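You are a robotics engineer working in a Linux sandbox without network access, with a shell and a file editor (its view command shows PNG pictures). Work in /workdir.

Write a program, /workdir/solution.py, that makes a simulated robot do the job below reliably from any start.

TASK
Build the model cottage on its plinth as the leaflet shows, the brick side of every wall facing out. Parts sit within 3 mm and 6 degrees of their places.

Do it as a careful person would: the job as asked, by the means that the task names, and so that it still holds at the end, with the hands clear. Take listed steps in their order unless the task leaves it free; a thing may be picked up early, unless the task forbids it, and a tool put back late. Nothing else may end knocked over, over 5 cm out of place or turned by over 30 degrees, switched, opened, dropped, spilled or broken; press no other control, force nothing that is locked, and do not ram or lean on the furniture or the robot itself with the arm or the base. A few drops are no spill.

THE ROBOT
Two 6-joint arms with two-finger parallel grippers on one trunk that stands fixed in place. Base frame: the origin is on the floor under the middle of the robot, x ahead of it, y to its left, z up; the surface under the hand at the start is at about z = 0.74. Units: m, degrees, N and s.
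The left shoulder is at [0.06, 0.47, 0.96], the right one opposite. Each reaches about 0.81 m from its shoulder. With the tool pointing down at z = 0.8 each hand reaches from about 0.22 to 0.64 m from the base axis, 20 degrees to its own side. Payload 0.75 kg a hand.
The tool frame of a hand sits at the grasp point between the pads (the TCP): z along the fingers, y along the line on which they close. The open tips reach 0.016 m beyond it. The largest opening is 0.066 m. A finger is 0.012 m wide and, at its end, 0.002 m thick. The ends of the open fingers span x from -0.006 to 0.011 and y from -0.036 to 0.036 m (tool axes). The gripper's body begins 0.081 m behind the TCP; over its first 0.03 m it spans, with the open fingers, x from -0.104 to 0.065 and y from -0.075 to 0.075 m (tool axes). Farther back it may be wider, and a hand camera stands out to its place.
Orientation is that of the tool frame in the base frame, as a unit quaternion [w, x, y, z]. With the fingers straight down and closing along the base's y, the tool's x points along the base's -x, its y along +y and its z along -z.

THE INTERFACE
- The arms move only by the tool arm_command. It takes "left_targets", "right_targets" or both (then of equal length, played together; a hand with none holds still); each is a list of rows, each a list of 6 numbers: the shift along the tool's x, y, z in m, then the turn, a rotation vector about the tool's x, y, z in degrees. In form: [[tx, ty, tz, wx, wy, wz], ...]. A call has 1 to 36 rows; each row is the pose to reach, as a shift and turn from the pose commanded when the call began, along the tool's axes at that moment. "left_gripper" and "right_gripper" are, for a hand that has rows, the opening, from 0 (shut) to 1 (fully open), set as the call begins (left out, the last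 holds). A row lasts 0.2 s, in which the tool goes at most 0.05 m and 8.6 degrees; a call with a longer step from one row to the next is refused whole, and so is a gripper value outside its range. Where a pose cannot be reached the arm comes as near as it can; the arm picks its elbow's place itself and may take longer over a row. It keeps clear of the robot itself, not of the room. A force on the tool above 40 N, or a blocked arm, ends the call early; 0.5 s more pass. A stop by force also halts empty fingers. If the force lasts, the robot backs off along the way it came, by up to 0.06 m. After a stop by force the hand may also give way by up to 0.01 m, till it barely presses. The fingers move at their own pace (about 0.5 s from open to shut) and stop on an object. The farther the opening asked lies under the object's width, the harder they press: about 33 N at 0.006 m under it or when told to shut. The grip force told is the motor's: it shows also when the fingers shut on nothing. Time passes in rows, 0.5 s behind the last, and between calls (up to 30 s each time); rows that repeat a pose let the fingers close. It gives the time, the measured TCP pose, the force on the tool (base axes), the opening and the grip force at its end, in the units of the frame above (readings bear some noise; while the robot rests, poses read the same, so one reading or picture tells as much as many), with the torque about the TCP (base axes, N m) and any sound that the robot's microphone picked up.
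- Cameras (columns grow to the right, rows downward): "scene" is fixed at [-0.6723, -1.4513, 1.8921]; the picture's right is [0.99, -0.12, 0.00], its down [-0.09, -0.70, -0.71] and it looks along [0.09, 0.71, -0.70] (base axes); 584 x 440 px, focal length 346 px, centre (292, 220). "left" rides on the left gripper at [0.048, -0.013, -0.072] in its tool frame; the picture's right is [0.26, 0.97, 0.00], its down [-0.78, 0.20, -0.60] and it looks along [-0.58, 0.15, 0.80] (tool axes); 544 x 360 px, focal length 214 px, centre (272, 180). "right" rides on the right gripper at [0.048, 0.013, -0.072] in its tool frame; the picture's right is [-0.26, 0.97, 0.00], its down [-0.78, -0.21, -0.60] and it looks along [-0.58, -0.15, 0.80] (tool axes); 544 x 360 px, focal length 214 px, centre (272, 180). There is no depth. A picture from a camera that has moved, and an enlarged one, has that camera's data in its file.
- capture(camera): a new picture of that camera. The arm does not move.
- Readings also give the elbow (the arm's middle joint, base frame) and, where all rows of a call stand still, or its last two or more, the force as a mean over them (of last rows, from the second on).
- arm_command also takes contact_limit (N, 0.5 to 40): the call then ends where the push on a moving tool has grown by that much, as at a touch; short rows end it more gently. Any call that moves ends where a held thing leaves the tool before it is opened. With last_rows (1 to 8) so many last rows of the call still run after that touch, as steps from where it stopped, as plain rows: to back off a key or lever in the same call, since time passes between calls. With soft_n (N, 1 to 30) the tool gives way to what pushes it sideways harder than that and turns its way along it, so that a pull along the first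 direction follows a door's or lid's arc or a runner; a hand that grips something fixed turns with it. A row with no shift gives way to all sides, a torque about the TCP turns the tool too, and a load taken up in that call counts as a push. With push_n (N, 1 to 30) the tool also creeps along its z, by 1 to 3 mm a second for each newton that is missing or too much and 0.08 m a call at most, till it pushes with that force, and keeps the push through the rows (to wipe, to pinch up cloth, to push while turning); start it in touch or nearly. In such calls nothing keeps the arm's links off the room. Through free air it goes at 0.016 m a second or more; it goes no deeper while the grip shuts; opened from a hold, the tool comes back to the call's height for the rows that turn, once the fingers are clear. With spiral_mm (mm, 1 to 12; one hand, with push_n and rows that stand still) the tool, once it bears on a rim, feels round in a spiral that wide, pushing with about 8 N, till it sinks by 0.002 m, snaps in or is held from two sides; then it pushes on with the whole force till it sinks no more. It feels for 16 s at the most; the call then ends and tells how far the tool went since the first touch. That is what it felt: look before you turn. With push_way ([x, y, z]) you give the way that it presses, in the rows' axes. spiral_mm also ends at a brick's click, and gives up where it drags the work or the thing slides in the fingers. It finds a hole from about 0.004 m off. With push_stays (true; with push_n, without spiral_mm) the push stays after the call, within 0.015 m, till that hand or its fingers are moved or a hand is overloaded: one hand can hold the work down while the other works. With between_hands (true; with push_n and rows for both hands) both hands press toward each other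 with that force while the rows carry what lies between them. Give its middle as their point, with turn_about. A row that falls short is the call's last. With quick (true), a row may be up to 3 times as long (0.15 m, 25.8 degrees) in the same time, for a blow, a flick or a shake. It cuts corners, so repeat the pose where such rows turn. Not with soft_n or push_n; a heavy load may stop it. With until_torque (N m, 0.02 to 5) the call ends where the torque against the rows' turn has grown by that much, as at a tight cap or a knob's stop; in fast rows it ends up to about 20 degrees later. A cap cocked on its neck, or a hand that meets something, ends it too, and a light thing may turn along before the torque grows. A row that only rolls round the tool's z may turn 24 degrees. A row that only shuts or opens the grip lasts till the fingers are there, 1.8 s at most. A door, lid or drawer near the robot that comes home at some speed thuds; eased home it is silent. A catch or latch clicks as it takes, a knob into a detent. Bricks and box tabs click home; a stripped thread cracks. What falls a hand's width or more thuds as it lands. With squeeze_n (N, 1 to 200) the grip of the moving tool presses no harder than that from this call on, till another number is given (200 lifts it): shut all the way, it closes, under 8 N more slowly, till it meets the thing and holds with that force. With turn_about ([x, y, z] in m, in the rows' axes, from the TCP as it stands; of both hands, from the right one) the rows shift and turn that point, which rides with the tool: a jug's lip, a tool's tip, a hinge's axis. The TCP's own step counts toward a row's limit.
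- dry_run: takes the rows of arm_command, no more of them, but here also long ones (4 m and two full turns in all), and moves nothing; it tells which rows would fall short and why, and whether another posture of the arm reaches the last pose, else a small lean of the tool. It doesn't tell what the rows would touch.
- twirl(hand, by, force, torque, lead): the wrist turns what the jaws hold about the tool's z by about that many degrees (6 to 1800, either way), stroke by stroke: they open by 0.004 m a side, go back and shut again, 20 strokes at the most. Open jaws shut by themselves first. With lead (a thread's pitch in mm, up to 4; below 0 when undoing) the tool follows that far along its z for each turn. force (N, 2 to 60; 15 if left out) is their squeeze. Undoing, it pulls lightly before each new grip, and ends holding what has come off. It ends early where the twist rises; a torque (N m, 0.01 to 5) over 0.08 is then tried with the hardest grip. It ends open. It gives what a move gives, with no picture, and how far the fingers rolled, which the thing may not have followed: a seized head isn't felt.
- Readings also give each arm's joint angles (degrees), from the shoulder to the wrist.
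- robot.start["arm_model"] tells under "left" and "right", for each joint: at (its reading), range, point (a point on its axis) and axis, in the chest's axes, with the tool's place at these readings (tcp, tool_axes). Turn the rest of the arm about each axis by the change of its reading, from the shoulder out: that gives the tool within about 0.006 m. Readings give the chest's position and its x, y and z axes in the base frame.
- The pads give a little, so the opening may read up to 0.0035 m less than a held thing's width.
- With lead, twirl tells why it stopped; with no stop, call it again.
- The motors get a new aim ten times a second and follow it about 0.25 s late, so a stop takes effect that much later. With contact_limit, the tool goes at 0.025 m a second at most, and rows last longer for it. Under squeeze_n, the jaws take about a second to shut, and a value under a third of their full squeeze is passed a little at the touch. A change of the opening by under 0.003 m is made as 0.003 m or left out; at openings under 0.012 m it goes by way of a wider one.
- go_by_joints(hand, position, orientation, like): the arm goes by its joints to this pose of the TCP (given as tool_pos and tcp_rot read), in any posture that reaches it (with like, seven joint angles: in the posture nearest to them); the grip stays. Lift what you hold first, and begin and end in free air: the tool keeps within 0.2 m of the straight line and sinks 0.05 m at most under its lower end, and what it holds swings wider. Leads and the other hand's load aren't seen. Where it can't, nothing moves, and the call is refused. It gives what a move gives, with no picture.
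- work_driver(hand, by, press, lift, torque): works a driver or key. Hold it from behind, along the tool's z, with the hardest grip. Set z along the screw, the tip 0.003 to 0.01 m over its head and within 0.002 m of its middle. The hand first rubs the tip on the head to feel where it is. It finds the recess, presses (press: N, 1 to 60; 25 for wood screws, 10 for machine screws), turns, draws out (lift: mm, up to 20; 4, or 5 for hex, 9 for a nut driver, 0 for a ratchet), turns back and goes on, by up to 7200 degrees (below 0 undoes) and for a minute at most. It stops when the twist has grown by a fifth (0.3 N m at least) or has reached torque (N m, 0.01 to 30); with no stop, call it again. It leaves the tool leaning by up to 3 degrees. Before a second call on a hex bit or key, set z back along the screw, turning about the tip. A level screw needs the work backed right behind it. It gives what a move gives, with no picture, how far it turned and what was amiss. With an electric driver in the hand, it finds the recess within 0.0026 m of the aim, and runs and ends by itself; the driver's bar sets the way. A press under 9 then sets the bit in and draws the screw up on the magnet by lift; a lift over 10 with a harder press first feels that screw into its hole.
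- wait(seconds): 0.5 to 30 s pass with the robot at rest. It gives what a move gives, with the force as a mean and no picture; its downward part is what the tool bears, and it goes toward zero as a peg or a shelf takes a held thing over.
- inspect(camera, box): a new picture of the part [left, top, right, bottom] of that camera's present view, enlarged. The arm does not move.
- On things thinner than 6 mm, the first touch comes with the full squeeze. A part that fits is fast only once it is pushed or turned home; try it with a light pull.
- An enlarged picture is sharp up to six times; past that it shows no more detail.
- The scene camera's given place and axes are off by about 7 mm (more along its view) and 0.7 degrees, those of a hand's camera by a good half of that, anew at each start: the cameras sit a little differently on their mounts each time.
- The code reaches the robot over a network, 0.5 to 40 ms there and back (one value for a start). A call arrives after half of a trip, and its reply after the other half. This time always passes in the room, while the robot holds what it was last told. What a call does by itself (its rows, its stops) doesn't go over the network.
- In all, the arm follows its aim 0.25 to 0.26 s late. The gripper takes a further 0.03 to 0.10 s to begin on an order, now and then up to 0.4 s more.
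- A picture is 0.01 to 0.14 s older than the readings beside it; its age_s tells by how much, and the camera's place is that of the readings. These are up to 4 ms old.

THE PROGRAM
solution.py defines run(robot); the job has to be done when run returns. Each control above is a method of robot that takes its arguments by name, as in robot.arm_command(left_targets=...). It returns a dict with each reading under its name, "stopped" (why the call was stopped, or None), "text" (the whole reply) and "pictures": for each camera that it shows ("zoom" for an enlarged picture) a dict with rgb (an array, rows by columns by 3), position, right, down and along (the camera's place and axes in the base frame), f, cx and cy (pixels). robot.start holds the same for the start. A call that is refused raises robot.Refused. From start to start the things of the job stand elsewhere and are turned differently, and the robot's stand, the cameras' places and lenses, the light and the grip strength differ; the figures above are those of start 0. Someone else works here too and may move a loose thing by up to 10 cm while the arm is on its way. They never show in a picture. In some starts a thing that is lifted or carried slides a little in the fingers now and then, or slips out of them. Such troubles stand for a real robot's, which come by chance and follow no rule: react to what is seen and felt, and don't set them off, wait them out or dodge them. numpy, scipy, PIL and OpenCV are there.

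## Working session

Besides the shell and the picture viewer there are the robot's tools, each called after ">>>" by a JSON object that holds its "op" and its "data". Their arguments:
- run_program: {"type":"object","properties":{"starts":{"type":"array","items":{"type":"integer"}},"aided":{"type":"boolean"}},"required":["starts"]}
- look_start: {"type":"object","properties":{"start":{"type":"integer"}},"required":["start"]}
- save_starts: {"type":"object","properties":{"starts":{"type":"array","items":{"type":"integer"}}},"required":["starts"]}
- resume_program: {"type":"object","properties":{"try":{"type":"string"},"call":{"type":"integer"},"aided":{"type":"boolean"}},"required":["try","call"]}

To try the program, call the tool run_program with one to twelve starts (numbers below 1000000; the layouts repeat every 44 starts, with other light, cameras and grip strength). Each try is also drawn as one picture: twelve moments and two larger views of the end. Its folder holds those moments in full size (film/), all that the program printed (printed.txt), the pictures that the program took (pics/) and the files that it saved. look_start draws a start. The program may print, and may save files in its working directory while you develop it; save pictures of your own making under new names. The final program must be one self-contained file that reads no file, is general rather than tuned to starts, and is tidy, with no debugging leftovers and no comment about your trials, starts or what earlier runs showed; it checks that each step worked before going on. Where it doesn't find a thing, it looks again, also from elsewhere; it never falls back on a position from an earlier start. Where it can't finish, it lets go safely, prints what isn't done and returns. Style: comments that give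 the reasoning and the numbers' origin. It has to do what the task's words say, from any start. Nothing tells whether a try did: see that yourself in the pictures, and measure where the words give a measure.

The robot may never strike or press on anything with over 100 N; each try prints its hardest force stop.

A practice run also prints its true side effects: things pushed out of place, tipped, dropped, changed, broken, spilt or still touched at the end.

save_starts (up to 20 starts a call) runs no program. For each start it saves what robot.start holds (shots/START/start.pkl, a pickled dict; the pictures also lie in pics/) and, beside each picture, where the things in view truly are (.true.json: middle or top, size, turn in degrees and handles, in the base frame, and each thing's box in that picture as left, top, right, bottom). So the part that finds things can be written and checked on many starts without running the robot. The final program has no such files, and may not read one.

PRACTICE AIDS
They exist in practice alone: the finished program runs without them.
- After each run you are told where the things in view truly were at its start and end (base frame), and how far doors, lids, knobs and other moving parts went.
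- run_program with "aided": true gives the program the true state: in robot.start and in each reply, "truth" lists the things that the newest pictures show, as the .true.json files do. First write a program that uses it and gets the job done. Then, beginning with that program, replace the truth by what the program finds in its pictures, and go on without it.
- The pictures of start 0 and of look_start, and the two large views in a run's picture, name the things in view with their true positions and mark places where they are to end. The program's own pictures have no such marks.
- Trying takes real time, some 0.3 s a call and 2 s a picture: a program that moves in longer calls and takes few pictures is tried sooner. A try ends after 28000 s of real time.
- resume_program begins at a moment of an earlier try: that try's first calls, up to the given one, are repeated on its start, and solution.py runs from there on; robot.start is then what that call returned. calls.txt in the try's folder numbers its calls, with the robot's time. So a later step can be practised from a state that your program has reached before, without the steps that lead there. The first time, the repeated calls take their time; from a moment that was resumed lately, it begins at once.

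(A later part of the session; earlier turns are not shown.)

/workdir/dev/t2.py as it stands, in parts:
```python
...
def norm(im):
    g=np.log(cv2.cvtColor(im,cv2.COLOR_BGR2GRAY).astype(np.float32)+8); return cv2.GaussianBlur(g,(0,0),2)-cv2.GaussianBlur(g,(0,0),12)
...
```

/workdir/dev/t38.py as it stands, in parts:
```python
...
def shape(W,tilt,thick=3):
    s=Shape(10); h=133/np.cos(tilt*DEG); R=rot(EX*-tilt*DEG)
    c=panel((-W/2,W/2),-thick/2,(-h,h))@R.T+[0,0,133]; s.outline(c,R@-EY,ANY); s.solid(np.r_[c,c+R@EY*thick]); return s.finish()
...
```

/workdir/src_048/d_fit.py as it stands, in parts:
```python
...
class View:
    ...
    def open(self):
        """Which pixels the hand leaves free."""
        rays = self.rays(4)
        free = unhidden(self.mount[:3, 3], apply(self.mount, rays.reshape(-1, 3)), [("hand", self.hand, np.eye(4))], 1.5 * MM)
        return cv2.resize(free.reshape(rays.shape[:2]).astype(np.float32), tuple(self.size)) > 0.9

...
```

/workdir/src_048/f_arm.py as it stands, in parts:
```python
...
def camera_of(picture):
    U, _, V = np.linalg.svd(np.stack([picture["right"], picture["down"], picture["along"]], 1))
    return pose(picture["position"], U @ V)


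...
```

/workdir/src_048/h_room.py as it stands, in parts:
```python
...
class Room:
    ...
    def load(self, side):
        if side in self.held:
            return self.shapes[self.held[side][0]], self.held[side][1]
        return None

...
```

```bash
cd /workdir; cat dev/chk.py; python dev/chk.py <<'E'
1027|P 412 -7 753 -89;p 476 -70 794 91;p 386 -72 794 1;p 474 59 794 -179;p 384 58 794 -89;dw 386 -7 802 -89;ww 475 -6 802 91;g 429 59 826 -179;g 432 -71 826 1;d 393 15 790 -89;s 431 -37 840 -89;l 346 -96 799 -89;r 430 -6 866 -89;pot 431 -37 931 -89
1029|P 443 105 753 -83;p 408 166 794 -82;p 514 49 794 98;p 425 37 794 7;p 497 178 794 -173;dw 417 101 802 -83;ww 506 114 802 97;g 453 172 826 -173;g 469 43 826 8;d 422 125 790 -83;s 465 78 840 -83;l 386 9 799 -83;r 461 107 866 -83;pot 464 78 931 38
1031|P 510 -46 753 -86;p 568 24 794 -176;p 478 17 794 -85;p 488 -112 794 4;p 578 -106 794 94;dw 483 -48 802 -86;ww 573 -41 802 95;g 523 21 826 -175;g 532 -109 826 4;d 490 -25 790 -84;s 530 -74 840 -85;l 449 -139 799 -86;r 528 -44 866 -86;pot 530 -74 931 -84
1033|P 449 -6 753 -91;p 514 58 795 179;p 421 -70 794 -1;p 423 60 794 -91;p 511 -72 794 89;dw 422 -4 802 -91;ww 513 -7 802 89;g 468 59 826 178;g 466 -71 826 -1;s 467 -36 840 -90;l 380 -92 799 -92;r 467 -6 866 -91;pot 466 -36 931 -91
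1035|P 462 -42 753 -85;p 431 21 794 -85;p 531 -102 794 95;p 520 28 794 -177;p 441 -110 794 4;dw 436 -44 802 -85;ww 525 -37 802 95;g 475 24 826 -176;g 486 -106 826 5;s 483 -71 840 -85;l 402 -135 799 -85;r 480 -41 866 -85;pot 482 -71 931 -21
1014|P 421 60 753 -95;p 478 -10 795 85;p 488 120 794 175;p 388 -3 794 -5;p 399 127 794 -95;dw 393 62 802 -94;ww 483 56 802 86;g 443 123 826 176;g 433 -6 826 -5;d 403 83 790 -95;s 436 28 840 -94;l 346 -23 799 -95;r 438 59 866 -94;pot 437 28 931 -94
1057|P 411 -49 753 -94;p 380 -112 794 -4;p 479 11 794 176;p 390 18 794 -94;p 469 -119 794 85;dw 385 -47 802 -94;ww 475 -54 802 85;g 434 14 826 175;g 425 -115 826 -4;s 427 -80 840 -94;l 337 -132 799 -95;r 430 -49 866 -94;pot 427 -79 931 -94
1062|P 542 -108 753 -91;p 604 -174 794 90;p 515 -42 794 -90;p 514 -172 794 -1;p 605 -43 794 179;dw 515 -107 802 -90;ww 604 -109 802 89;g 561 -43 826 179;g 558 -173 826 -1;d 523 -86 790 -91;s 560 -138 840 -91;l 473 -195 799 -90;r 559 -109 866 -91;pot 559 -139 931 -90
E
ls runs/048_start1033 runs/048_start1033/film; ls runs/048_start1033/pics | tail -12
```

```text
"""stdin: 'start | kind x y z yaw; ...' in mm and degrees; first item the plinth"""
import sys,numpy as np
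from scipy.optimize import least_squares
S={'p':[(-65,-26,794,0),(65,-26,794,90),(65,64,794,180),(-65,64,794,270)],'dw':[(0,-26,802,0)],'ww':[(0,64,802,180)],
'g':[(-65,19,826,-90),(65,19,826,90)],'d':[(-22,-18.4,790,0)],'s':[(30,19,840,None)],'l':[(88.5,-68,799,None)],'r':[(0,19,866,0)],'pot':[(30,19,931,None)]}
for line in sys.stdin:
    if '|' not in line: continue
    n,rest=line.split('|'); it=[s.split() for s in rest.split(';')]
    P=np.array(it[0][1:],float); out=[]
    a=np.radians(P[3]); R=np.array([[np.cos(a),-np.sin(a)],[np.sin(a),np.cos(a)]])
    for k,*v in it[1:]:
        v=np.array(v,float); loc=R.T@(v[:2]-P[:2])
        s=min(S[k],key=lambda s:np.hypot(*(loc-s[:2])))
        d=np.r_[loc-s[:2],v[2]-s[2]]
        t=(v[3]-P[3]-(s[3] or 0)+180)%360-180
        if s[3] is None: t=(t+45)%90-45 if k=='s' else 0
        out.append((np.linalg.norm(d),abs(t),k))
    print(n,len(out),'listed; worst %.1f mm (%s), %.0f deg'%(max(out)[0],max(out)[2],max(o[1] for o in out)),' '.join('%s%.1f'%(o[2],o[0]) for o in out))
1027 13 listed; worst 1.4 mm (p), 0 deg p1.4 p1.2 p0.9 p1.0 dw0.5 ww1.0 g1.1 g0.7 d0.4 s0.6 l0.8 r1.2 pot0.6
1029 13 listed; worst 1.7 mm (p), 1 deg p1.3 p0.8 p0.3 p1.7 dw0.9 ww1.3 g1.0 g0.8 d0.4 s0.7 l0.3 r0.9 pot1.6
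1031 13 listed; worst 1.6 mm (g), 2 deg p1.5 p1.5 p0.9 p0.5 dw1.1 ww1.0 g1.6 g1.6 d0.4 s1.2 l0.7 r1.2 pot1.2
1033 12 listed; worst 1.8 mm (dw), 1 deg p1.0 p1.0 p1.3 p0.9 dw1.8 ww0.1 g1.2 g0.9 s0.6 l1.4 r1.1 pot1.5
1035 12 listed; worst 1.7 mm (pot), 2 deg p0.8 p0.9 p0.3 p1.2 dw0.3 ww1.0 g0.5 g1.1 s0.9 l1.1 r1.1 pot1.7
1014 13 listed; worst 2.6 mm (g), 1 deg p1.5 p2.6 p1.5 p1.8 dw2.1 ww2.4 g2.6 g1.3 d1.7 s1.4 l0.9 r2.0 pot0.6
1057 12 listed; worst 1.5 mm (pot), 1 deg p0.5 p0.5 p0.5 p1.5 dw0.2 ww0.6 g0.7 g0.5 s0.9 l0.5 r1.3 pot1.5
1062 13 listed; worst 2.4 mm (p), 1 deg p0.9 p2.2 p1.0 p2.4 dw1.1 ww2.0 g1.2 g1.9 d1.0 s0.6 l0.6 r2.1 pot1.6
runs/048_start1033:
calls.txt
film
film.png
pics
printed.txt
solution.py

runs/048_start1033/film:
00_0s.png
01_36s.png
02_80s.png
03_136s.png
04_203s.png
05_340s.png
06_511s.png
07_721s.png
08_996s.png
09_1172s.png
10_1384s.png
11_1573s.png
589_zoom.json
589_zoom.png
590_zoom.json
590_zoom.png
596_zoom.json
596_zoom.png
599_zoom.json
599_zoom.png
601_zoom.json
601_zoom.png
603_zoom.json
603_zoom.png
```

View /workdir/runs/048_start1033/film.png

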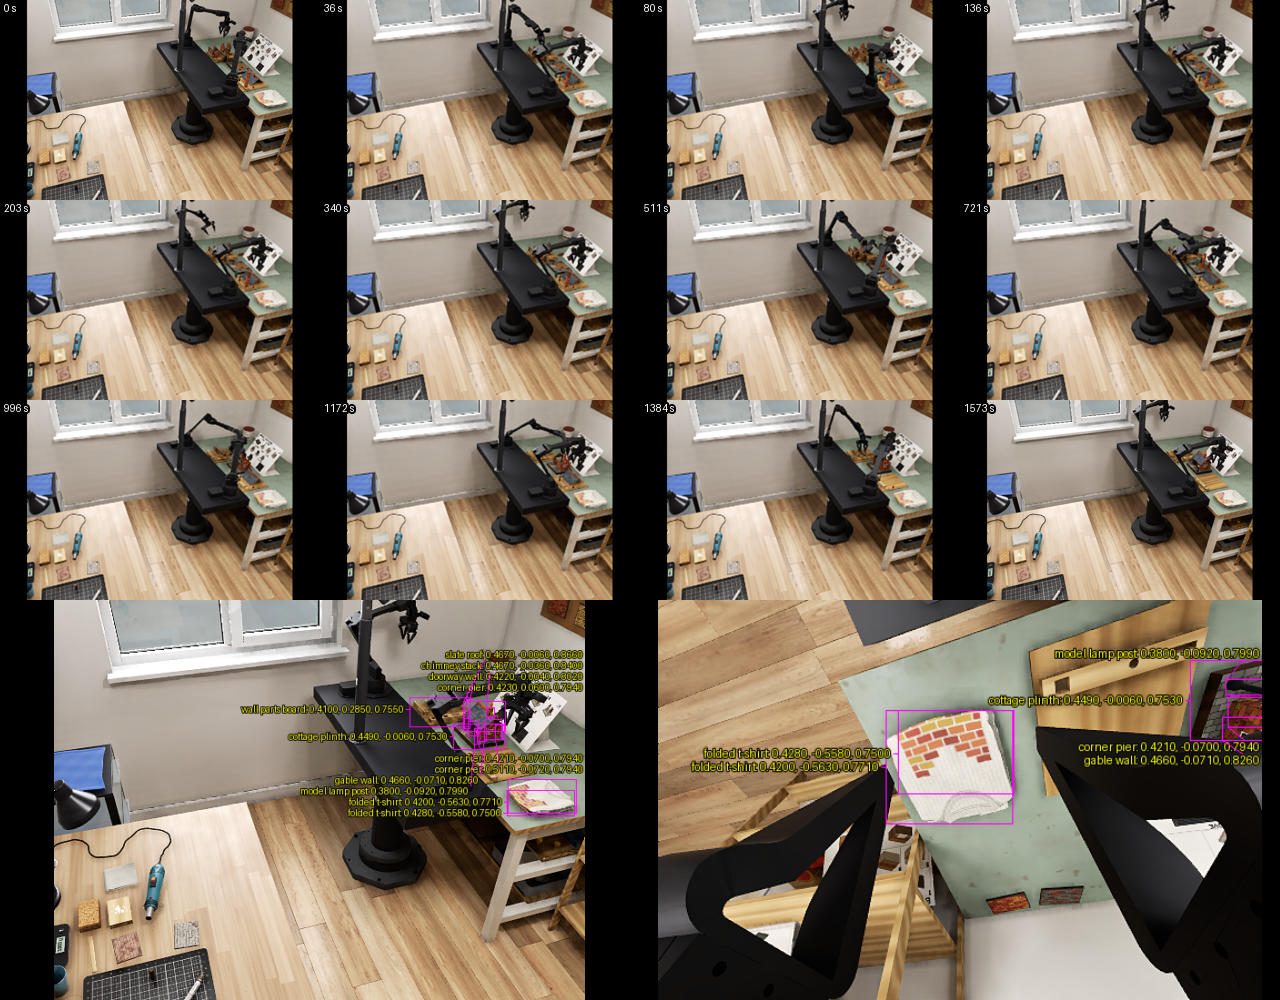

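```bash
cd /workdir; python - <<'E'
import glob,cv2,numpy as np
rows=[]
for s in (1033,1035,1057):
    fs=sorted(glob.glob(f'runs/048_start{s}/pics/*_zoom.png'))[-4:]
    ims=[]
    for f in fs:
        im=cv2.imread(f); k=min(480/im.shape[1],360/im.shape[0]); im=cv2.resize(im,None,fx=k,fy=k,interpolation=cv2.INTER_AREA)
        c=np.zeros((360,480,3),np.uint8); c[:im.shape[0],:im.shape[1]]=im[:360,:480]; cv2.putText(c,f'{s} {f[-12:-9]}',(4,16),0,.5,(0,255,255),1); ims.append(c)
    rows.append(np.hstack(ims))
cv2.imwrite('/tmp/end048.jpg',np.vstack(rows))
E
for s in 1033 1035 1014; do echo == $s; cat runs/048_start$s/printed.txt; done
```

```text
== 1033
Trouble: the weathered wall does not sit right.
The cottage is built.
== 1035
Trouble: the pier 3 has shifted in the hand.
The cottage is built.
== 1014
Trouble: the roof is not where it was.
The cottage is built.
```

View /tmp/end048.jpg

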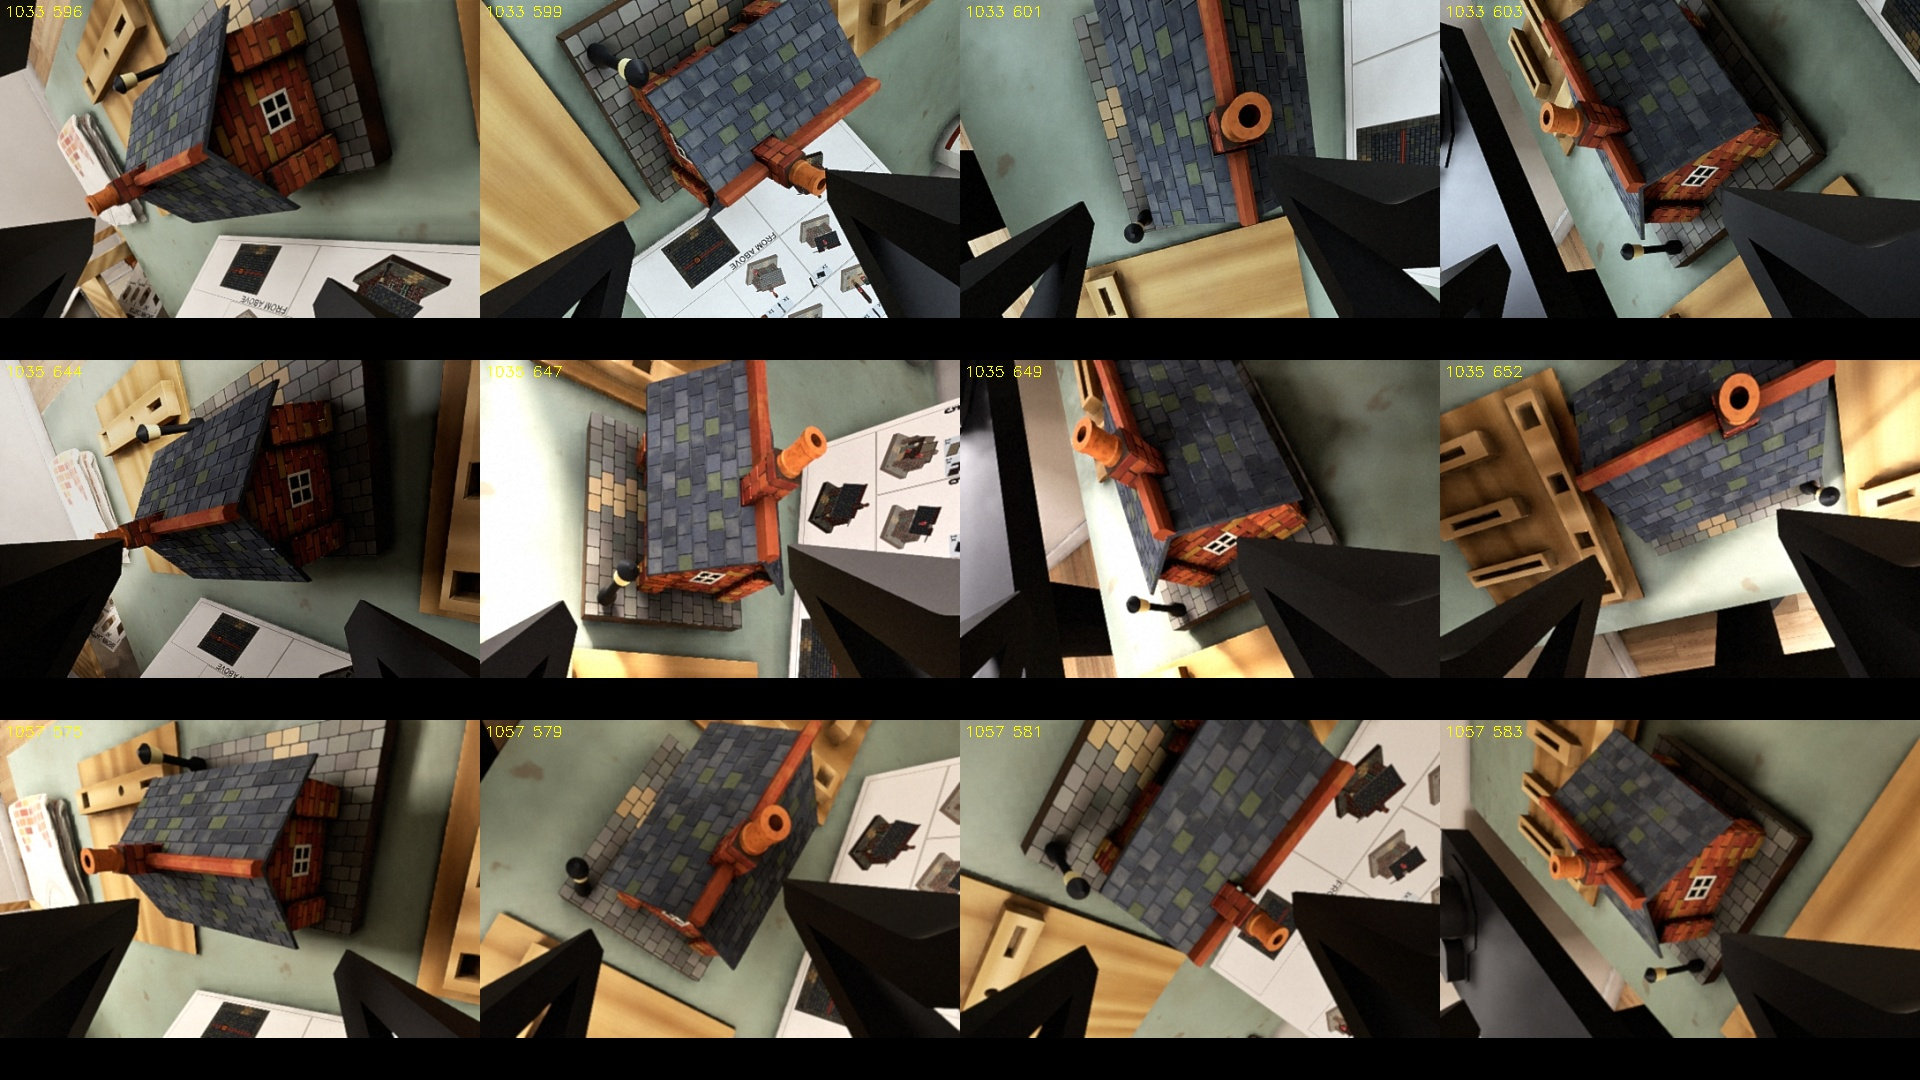

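```bash
cd /workdir; cat runs/048_start1033/pics/596_zoom.json | head -c 900; echo; python - <<'E'
import glob,cv2,json,numpy as np
P={1033:(.449,-.006,-91),1035:(.462,-.042,-85),1057:(.411,-.049,-94)}
rows=[]
for s,(x,y,a) in P.items():
    a=np.radians(a); R=np.array([[np.cos(a),-np.sin(a),0],[np.sin(a),np.cos(a),0],[0,0,1]])
    door=R@[-.022,-.026,0]+[x,y,.785]; n=R@[0,-1,0]; c=[]
    for f in sorted(glob.glob(f'runs/048_start{s}/pics/*_zoom.json')):
        j=json.load(open(f)); k=int(f.split('/')[-1][:3])
        g=lambda *ks:next(np.array(j[q],float) for q in ks if q in j)
        e=g('position','pos'); d=door-e; z=d@g('along','forward')
        if z<.03: continue
        u=g('cx')+g('f')*(d@g('right'))/z; v=g('cy')+g('f')*(d@g('down'))/z
        im=cv2.imread(f[:-4]+'png'); facing=-d@n/np.linalg.norm(d)
        if 0<u<im.shape[1] and 0<v<im.shape[0] and facing>.45: c.append((k,facing,im))
    print(s,[(k,round(f,2)) for k,f,_ in c][-12:])
    ims=[]
    for k,f,im in c[-4:]:
        q=min(480/im.shape[1],320/im.shape[0]); im=cv2.resize(im,None,fx=q,fy=q,interpolation=cv2.INTER_AREA)
        im=np.uint8(255*(im/255)**.7)
        t=np.zeros((320,480,3),np.uint8); t[:im.shape[0],:im.shape[1]]=im[:320,:480]; cv2.putText(t,f'{s} {k}',(4,16),0,.5,(0,255,255),1); ims.append(t)
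    rows.append(np.hstack(ims))
cv2.imwrite('/tmp/door048.jpg',np.vstack(rows))
E
```

```text
{"position": [0.4642, 0.2906, 1.0185], "right": [0.449, 0.5087, -0.7346], "down": [0.793, 0.1523, 0.59], "along": [0.412, -0.8474, -0.3349], "f": 422.9, "cx": 230.5, "cy": 356.0, "age_s": 0.108}
1033 [(18, np.float64(0.65)), (39, np.float64(0.5)), (116, np.float64(0.5)), (121, np.float64(0.64)), (244, np.float64(0.65)), (297, np.float64(0.49)), (388, np.float64(0.67)), (489, np.float64(0.55)), (494, np.float64(0.61)), (508, np.float64(0.59)), (524, np.float64(0.63))]
1035 [(150, np.float64(0.46)), (156, np.float64(0.46)), (197, np.float64(0.46)), (227, np.float64(0.5)), (242, np.float64(0.5)), (300, np.float64(0.53)), (371, np.float64(0.55)), (379, np.float64(0.55)), (501, np.float64(0.57)), (507, np.float64(0.57)), (514, np.float64(0.58)), (569, np.float64(0.52))]
1057 [(16, np.float64(0.48)), (241, np.float64(0.5)), (252, np.float64(0.5)), (434, np.float64(0.53)), (441, np.float64(0.52)), (448, np.float64(0.52)), (500, np.float64(0.53)), (531, np.float64(0.48)), (581, np.float64(0.47))]
```

View /tmp/door048.jpg

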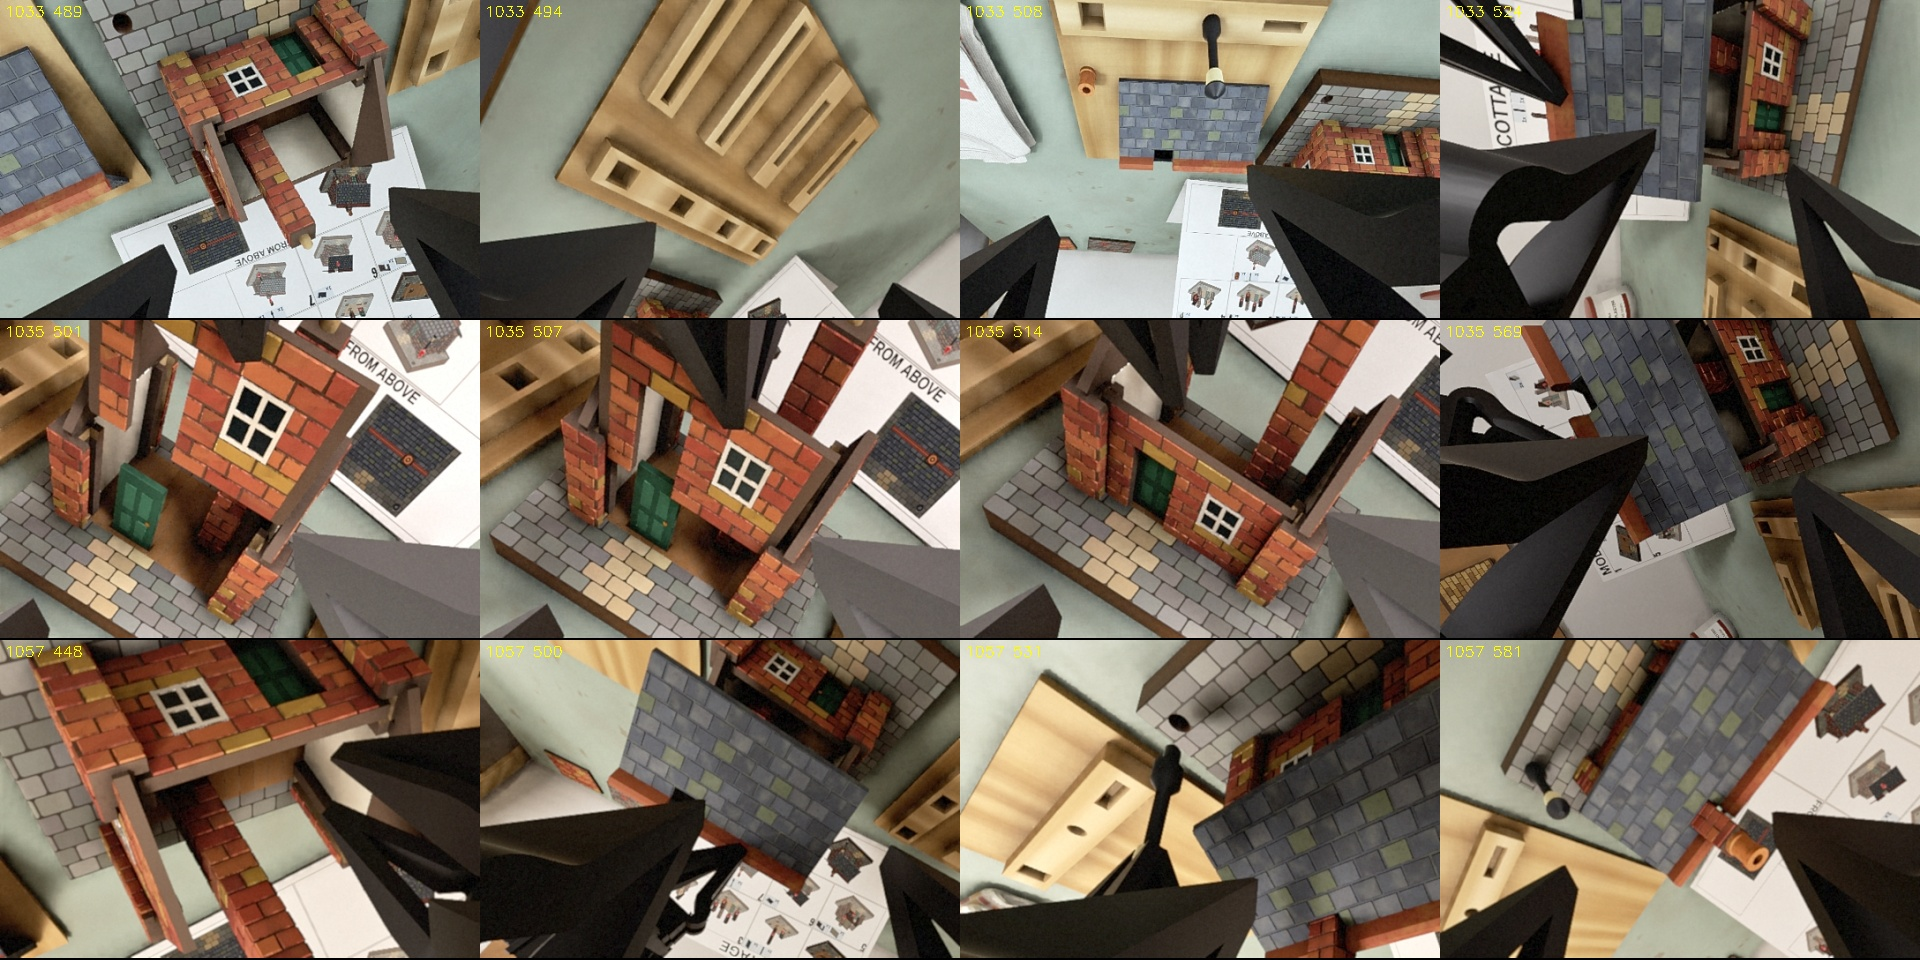

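```bash
cd /workdir; sed -n 1,40p solution.py; python - <<'E'
import tokenize
for t in tokenize.generate_tokens(open('solution.py').readline):
    if t.type==tokenize.COMMENT and not t.string.startswith('# ---'): print(t.start[0],t.string)
E
grep -n "open(\|pickle\|import os\|truth\|imwrite\|np.save\|np.load" solution.py; grep -n -i "start\b\|starts\|\brun\b\|runs\|tried\|earlier\|practice" solution.py
```

```text
"""Builds the model cottage on its plinth, in the order of the leaflet.

The arms are soft and their readings are degrees off, so everything rests on the hands' cameras:
models of the parts are fitted to the edges in their pictures. The plinth first serves to calibrate
the arms. Then each part is measured before it is gripped, again over its place (with the other hand
watching from the side), and once more when it has been let go. After any trouble the robot draws
back, looks the whole kit over, searches for what is missing and goes on from there.
"""
import contextlib
import copy
import functools
import itertools
import typing

import cv2
import numpy as np
from scipy.linalg import hadamard
from scipy.optimize import least_squares
from scipy.sparse.csgraph import dijkstra
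from scipy.spatial import ConvexHull
from scipy.spatial.transform import Rotation

# ----------------------------------------------------------------------------
# Poses: 4 x 4 matrices, in metres. A small change of a pose is six numbers,
# a turn about the pose's own origin and a shift, both along the base axes.
# ----------------------------------------------------------------------------
MM = 1e-3
DEG = np.pi / 180
EX, EY, EZ = np.eye(3)
GOLDEN = (5 ** 0.5 - 1) / 2
RANDOM = np.random.default_rng(0)


def unit(v):
    v = np.asarray(v, float)
    return v / np.maximum(np.linalg.norm(v, axis=-1, keepdims=True), 1e-12)


def cross(a, b):
    """np.cross without its overhead."""
24 # Poses: 4 x 4 matrices, in metres. A small change of a pose is six numbers,
25 # a turn about the pose's own origin and a shift, both along the base axes.
121 # inside where n.x + d <= 0
157 # A camera's own housing hides nothing.
189 # Shapes: what a thing looks like (edges, coloured patches) and the room it takes.
191 # How the logarithm of (red, green, blue) changes across an edge, toward its marked side.
204 # spacing of the points along edges
277 # any first few are a fair sample
279 # the odds of each material on it
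304 # The kit, in millimetres, as measured in close pictures. A part's z = 0 is the level
305 # of the plinth's top when it is built in; its front (bricks, door knob) faces -y.
314 # half a joint; how far bricks stand proud
507 # of the underside, above the lower edge of the eaves
570 # It is white, which looks like table or cobbles; its pictures show all the rest.
590 # Where the parts are kept on the two boards. The piers may be anywhere round the wall board.
594 # The leaflet's steps: the parts of a step, and their places on the plinth. Like parts may swap.
595 # Door and stack are one step there; the door comes first, as the stack would be in the hand's way.
596 # For the same reason the back piers come before the front ones.
628 # rail
629 # motor
630 # idle camera
631 # camera
632 # its stalk
633 # wrist
637 # The table, and the robot's own trunk, shoulders and mast (base axes); the trunk as large as dry runs take it to be.
642 # Until the kit has been looked at, or while a part is missing, the hands stay over the tallest part (the
643 # stack on the plinth), farther out over the leaflet, and off the nearest that the room's sides can be.
646 # Other things lie beyond the boards at either side; then come the room's wall on the left and a shelf
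647 # on the right. Origin: on the table midway between the boards.
653 # Fitting poses to the edges in pictures
655 # what calibration leaves of a hand's error
656 # a right fit mostly has more support than these; one in a false hollow lies between
668 # pixel middles count
670 # Logarithms make contrasts independent of the light; the floor keeps grain in the dark down.
732 # a pattern seen at under 9 degrees is a blur
734 # aslant, bricks hide their joints
736 # the outline of bodies turned about z
787 # Strength saturates, so that a faint edge in the shade counts nearly like one in the sun;
788 # a ripple beside a much stronger edge counts less.
980 # The arms. Lengths are those of robot.start["arm_model"]. The left arm counts its
981 # three roll joints the other way round; here both count like the right one.
1050 # A joint sags in step with the lever of the weight that it bears (per metre), and stops short of its
1051 # aim by its friction, which at the shoulder also grows with that lever. The figures come from moving
1052 # the joints to and fro all over the reach; they leave a scatter of 0.5 mm a move.
1056 # each moves a held part by about 0.8 mm
1098 # of the hand,
1099 # and of the elbow at half its weight
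1111 # the motors lag, and would cut the corner
1117 # the first only takes up the friction
1178 # The arm creeps at rest; the picture tells where it is now.
1193 # Offsets and mounts explain the hand's pose to about 0.2 degree and 0.6 mm.
1218 # First guesses for the flat things, from top views of the table in 4 mm cells. They are
1219 # correlated in warmth (red against blue) and brightness, which needs no knowledge of the light.
1270 # Moving about without touching anything
1274 # The joints' ranges less a margin. The elbow stays bent by 15 degrees, as a stretched arm
1275 # is hard to steer, and the wrist by 18, as its two roll joints would line up.
1278 # how much a joint's turning counts in a way's length
1305 # things at rest
1306 # name -> the board or plinth that it rests on
1307 # name -> its place on the plinth
1308 # name -> where it was last, if it has been seen
1309 # side -> (name, pose in the tool)
1310 # side -> the opening read when it was gripped
1311 # name -> its pose: built in, but not seen to sit right
1312 # parts that were found lying anyhow, perhaps taken for a lookalike
1313 # (side, pose) that a hand did not get to
1314 # the pose that the plinth was found at
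1315 # troubles since the last part went in
1376 # Close to the ends the way need not be clearer than they are.
1392 # about every centimetre
1504 # The fingers leave the picture free from the tool's z axis to 25 degrees beside it.
1536 # Choosing grasps. An arm reaches the far parts only with its hand tilted, and some not
1537 # in any grasp that it could also build them in with; these change hands in the air.
1539 # where the pads hold a thing: 6 mm short of the tips (tool axes)
1540 # from a grasp to where the fingers are clear of the thing
1541 # how much wider than a thing the fingers open
1542 # the cost of what can only just be done; an easy move costs under 1
1543 # a part waits so high over its hole, and is lifted so far out of one
1585 # Where a thin part that lies flat can be pinched by its edges: x, z, the way that the fingers close (degrees
1586 # from x) and the width between them. The other walls have no parallel edges within the hand's opening.
1657 # too weak a hold to build with
1660 # Pushing along the fingers keeps a part from turning in them; nor is it turned round without need.
1734 # every 45 degrees
1735 # A front: the hand that has the part, its possible grasps, their costs and the series that lead there.
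1771 # Each site should get a part that needs no change of hands, and the first one a part that can be had now.
1786 # Measuring known things with the hands' cameras
1789 # they slide a little when pressed on
1790 # of a thing about to be measured
1791 # tool axes: the pads fix only what they close on
1792 # in support, that a part needs over its lookalikes; by chance they come out up to 0.03 ahead
1889 # What was believed of the way round came from other views, and counts a little.
1946 # it hides what is near, and its place along the ridge shows only from the side
1970 # Searching for a part that may lie anywhere and anyhow
1972 # log(red / green), log(green / blue) and log(brightness) of MATERIALS, less those of the table in
1973 # the same picture: medians over close pictures in many lights. They scatter the more, the stronger they are.
1978 # pixels are judged in blocks of 2 x 2
2000 # The table's near edge lies 0.2 m before the middle of the boards; anything may show beyond it.
2005 # Student's t
2006 # Plaster that faces up gets no warm light from the boards, and is as grey as the cobbles.
2019 # The borders of known things are unsure by a block, and deep shade may be anywhere.
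2224 # its ends look too much alike to tell it from upright
2258 # Getting to know the arms' errors and where things are, and finding them again after a trouble
2260 # the middle of what both arms reach
2288 # wrong fits stay under 0.5
2299 # steep, wide views until it is found
2427 # Piers that have fallen out of their rack lie up to 0.2 m from its middle.
2453 # hidden, and so out of harm's way
2476 # What is under a roof that sits right has been checked before, and cannot have got out.
2484 # Taking, handing over and building in
2499 # a short correction scatters more than a new approach does
2509 # the pads give by up to 3.5 mm
2568 # pads 20 mm wide
2621 # Walls slide between two piers, and the pot goes on the stack. These guides stand loosely, so the
2622 # part is aimed at their tops as they are seen. The roof hides the stack, and is aimed by the plinth.
2698 # which hides the stack's top now
2744 # The arm's errors change with its posture, so a long correction is looked at again.
2762 # The job, and getting over troubles
2802 # the tips may well touch down
2849 # walled in a little off its place, or seen badly: it has to do
2902 # the last two: a picture that makes no sense
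696:    def open(self):
109:    """Directions without those that repeat an earlier one or its opposite."""
152:            start = eyes[near] @ self.planes[:, :3].T + self.planes[:, 3] - grow
154:            t = -start / np.where(np.abs(rate) < 1e-12, 1e-12, rate)
158:            share[near] = np.where((enter < leave) & (start.max(1) > 0.004), enter, 1)
243:        corners run anticlockwise as seen from the end of `rise`."""
637:# The table, and the robot's own trunk, shoulders and mast (base axes); the trunk as large as dry runs take it to be.
894:    def leaps(self, share, scale, starts=150, count=3):
895:        """The best few unlike changes found by settling from many starts at once, on contrasts that are read
896:        but once. Each start draws a `share` of the frames anew; so do its heirs, if it has done well."""
902:            anew = np.repeat(RANDOM.random((starts, len(self.slot))) < share, 6, 1) * (np.arange(starts) > 0)[:, None]
903:            draws = RANDOM.normal(size=changes.shape) * RANDOM.uniform(0.3, scale, (starts, 1))
906:        changes, terms = redrawn(np.zeros((starts, len(r))), share), []
920:                H, g, score = P.T @ P + np.zeros((starts, 1, 1)), misses @ P, -0.5 * (misses ** 2).sum(1)
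926:                    H[:, used[:, None], used] += (weight @ (J[:, :, None] * J[:, None]).reshape(len(J), -1)).reshape(starts, len(used), -1)
931:            changes = redrawn(changes[np.argsort(-score)[np.arange(starts) % 10]], 0.4)
934:        for i in np.argsort(-score)[:starts]:
944:            start = best.branch().trace(fine=False)
945:            fit = max((start.branch().move(change).settle(3).trace(fine=True).settle(2.5, 1.5)
946:                       for change in start.leaps(0.5 if k else 1, 1.6 + 0.2 * k)), key=Fit.merit)
980:# The arms. Lengths are those of robot.start["arm_model"]. The left arm counts its
1077:        self.take(robot.start)
1079:        picture = robot.start["pictures"][side]
1103:        """Rows count from the motors' aim, which is not told: not at the start, nor after a stop."""
1363:        start, others, load = self.arms[side].q, self.bodies([OTHER[side]]), self.load(side)
1364:        ends = np.array([start, goal])
1708:    `besides`; infinite where the open hands come within 7 mm. The pairs are tried in the order
1730:def handover_series(room, name, starts, ends, limit):
1732:    `limit`, or None. starts: side -> (grasps, costs); ends: side -> costs of the part's grasps."""
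1736:    fronts = [(side, G, costs, [[(side, grasp)] for grasp in G]) for side, (G, costs) in starts.items()]
2324:    views, tried = gather(room, np.r_[middle, TABLE] + grid((-0.18, 0.18), (-0.18, 0.18), 0.01, 0.045), 3), []
2327:        if len(tried) < 4 and all(apart(T, G)[0] > 0.03 or apart(T, G)[1] > 15 * DEG for G in tried):
2328:            tried.append(T)
2735:    def run(self):
2758:    Insertion(room, series[-1][0], site).run()
2893:def run(robot):
```

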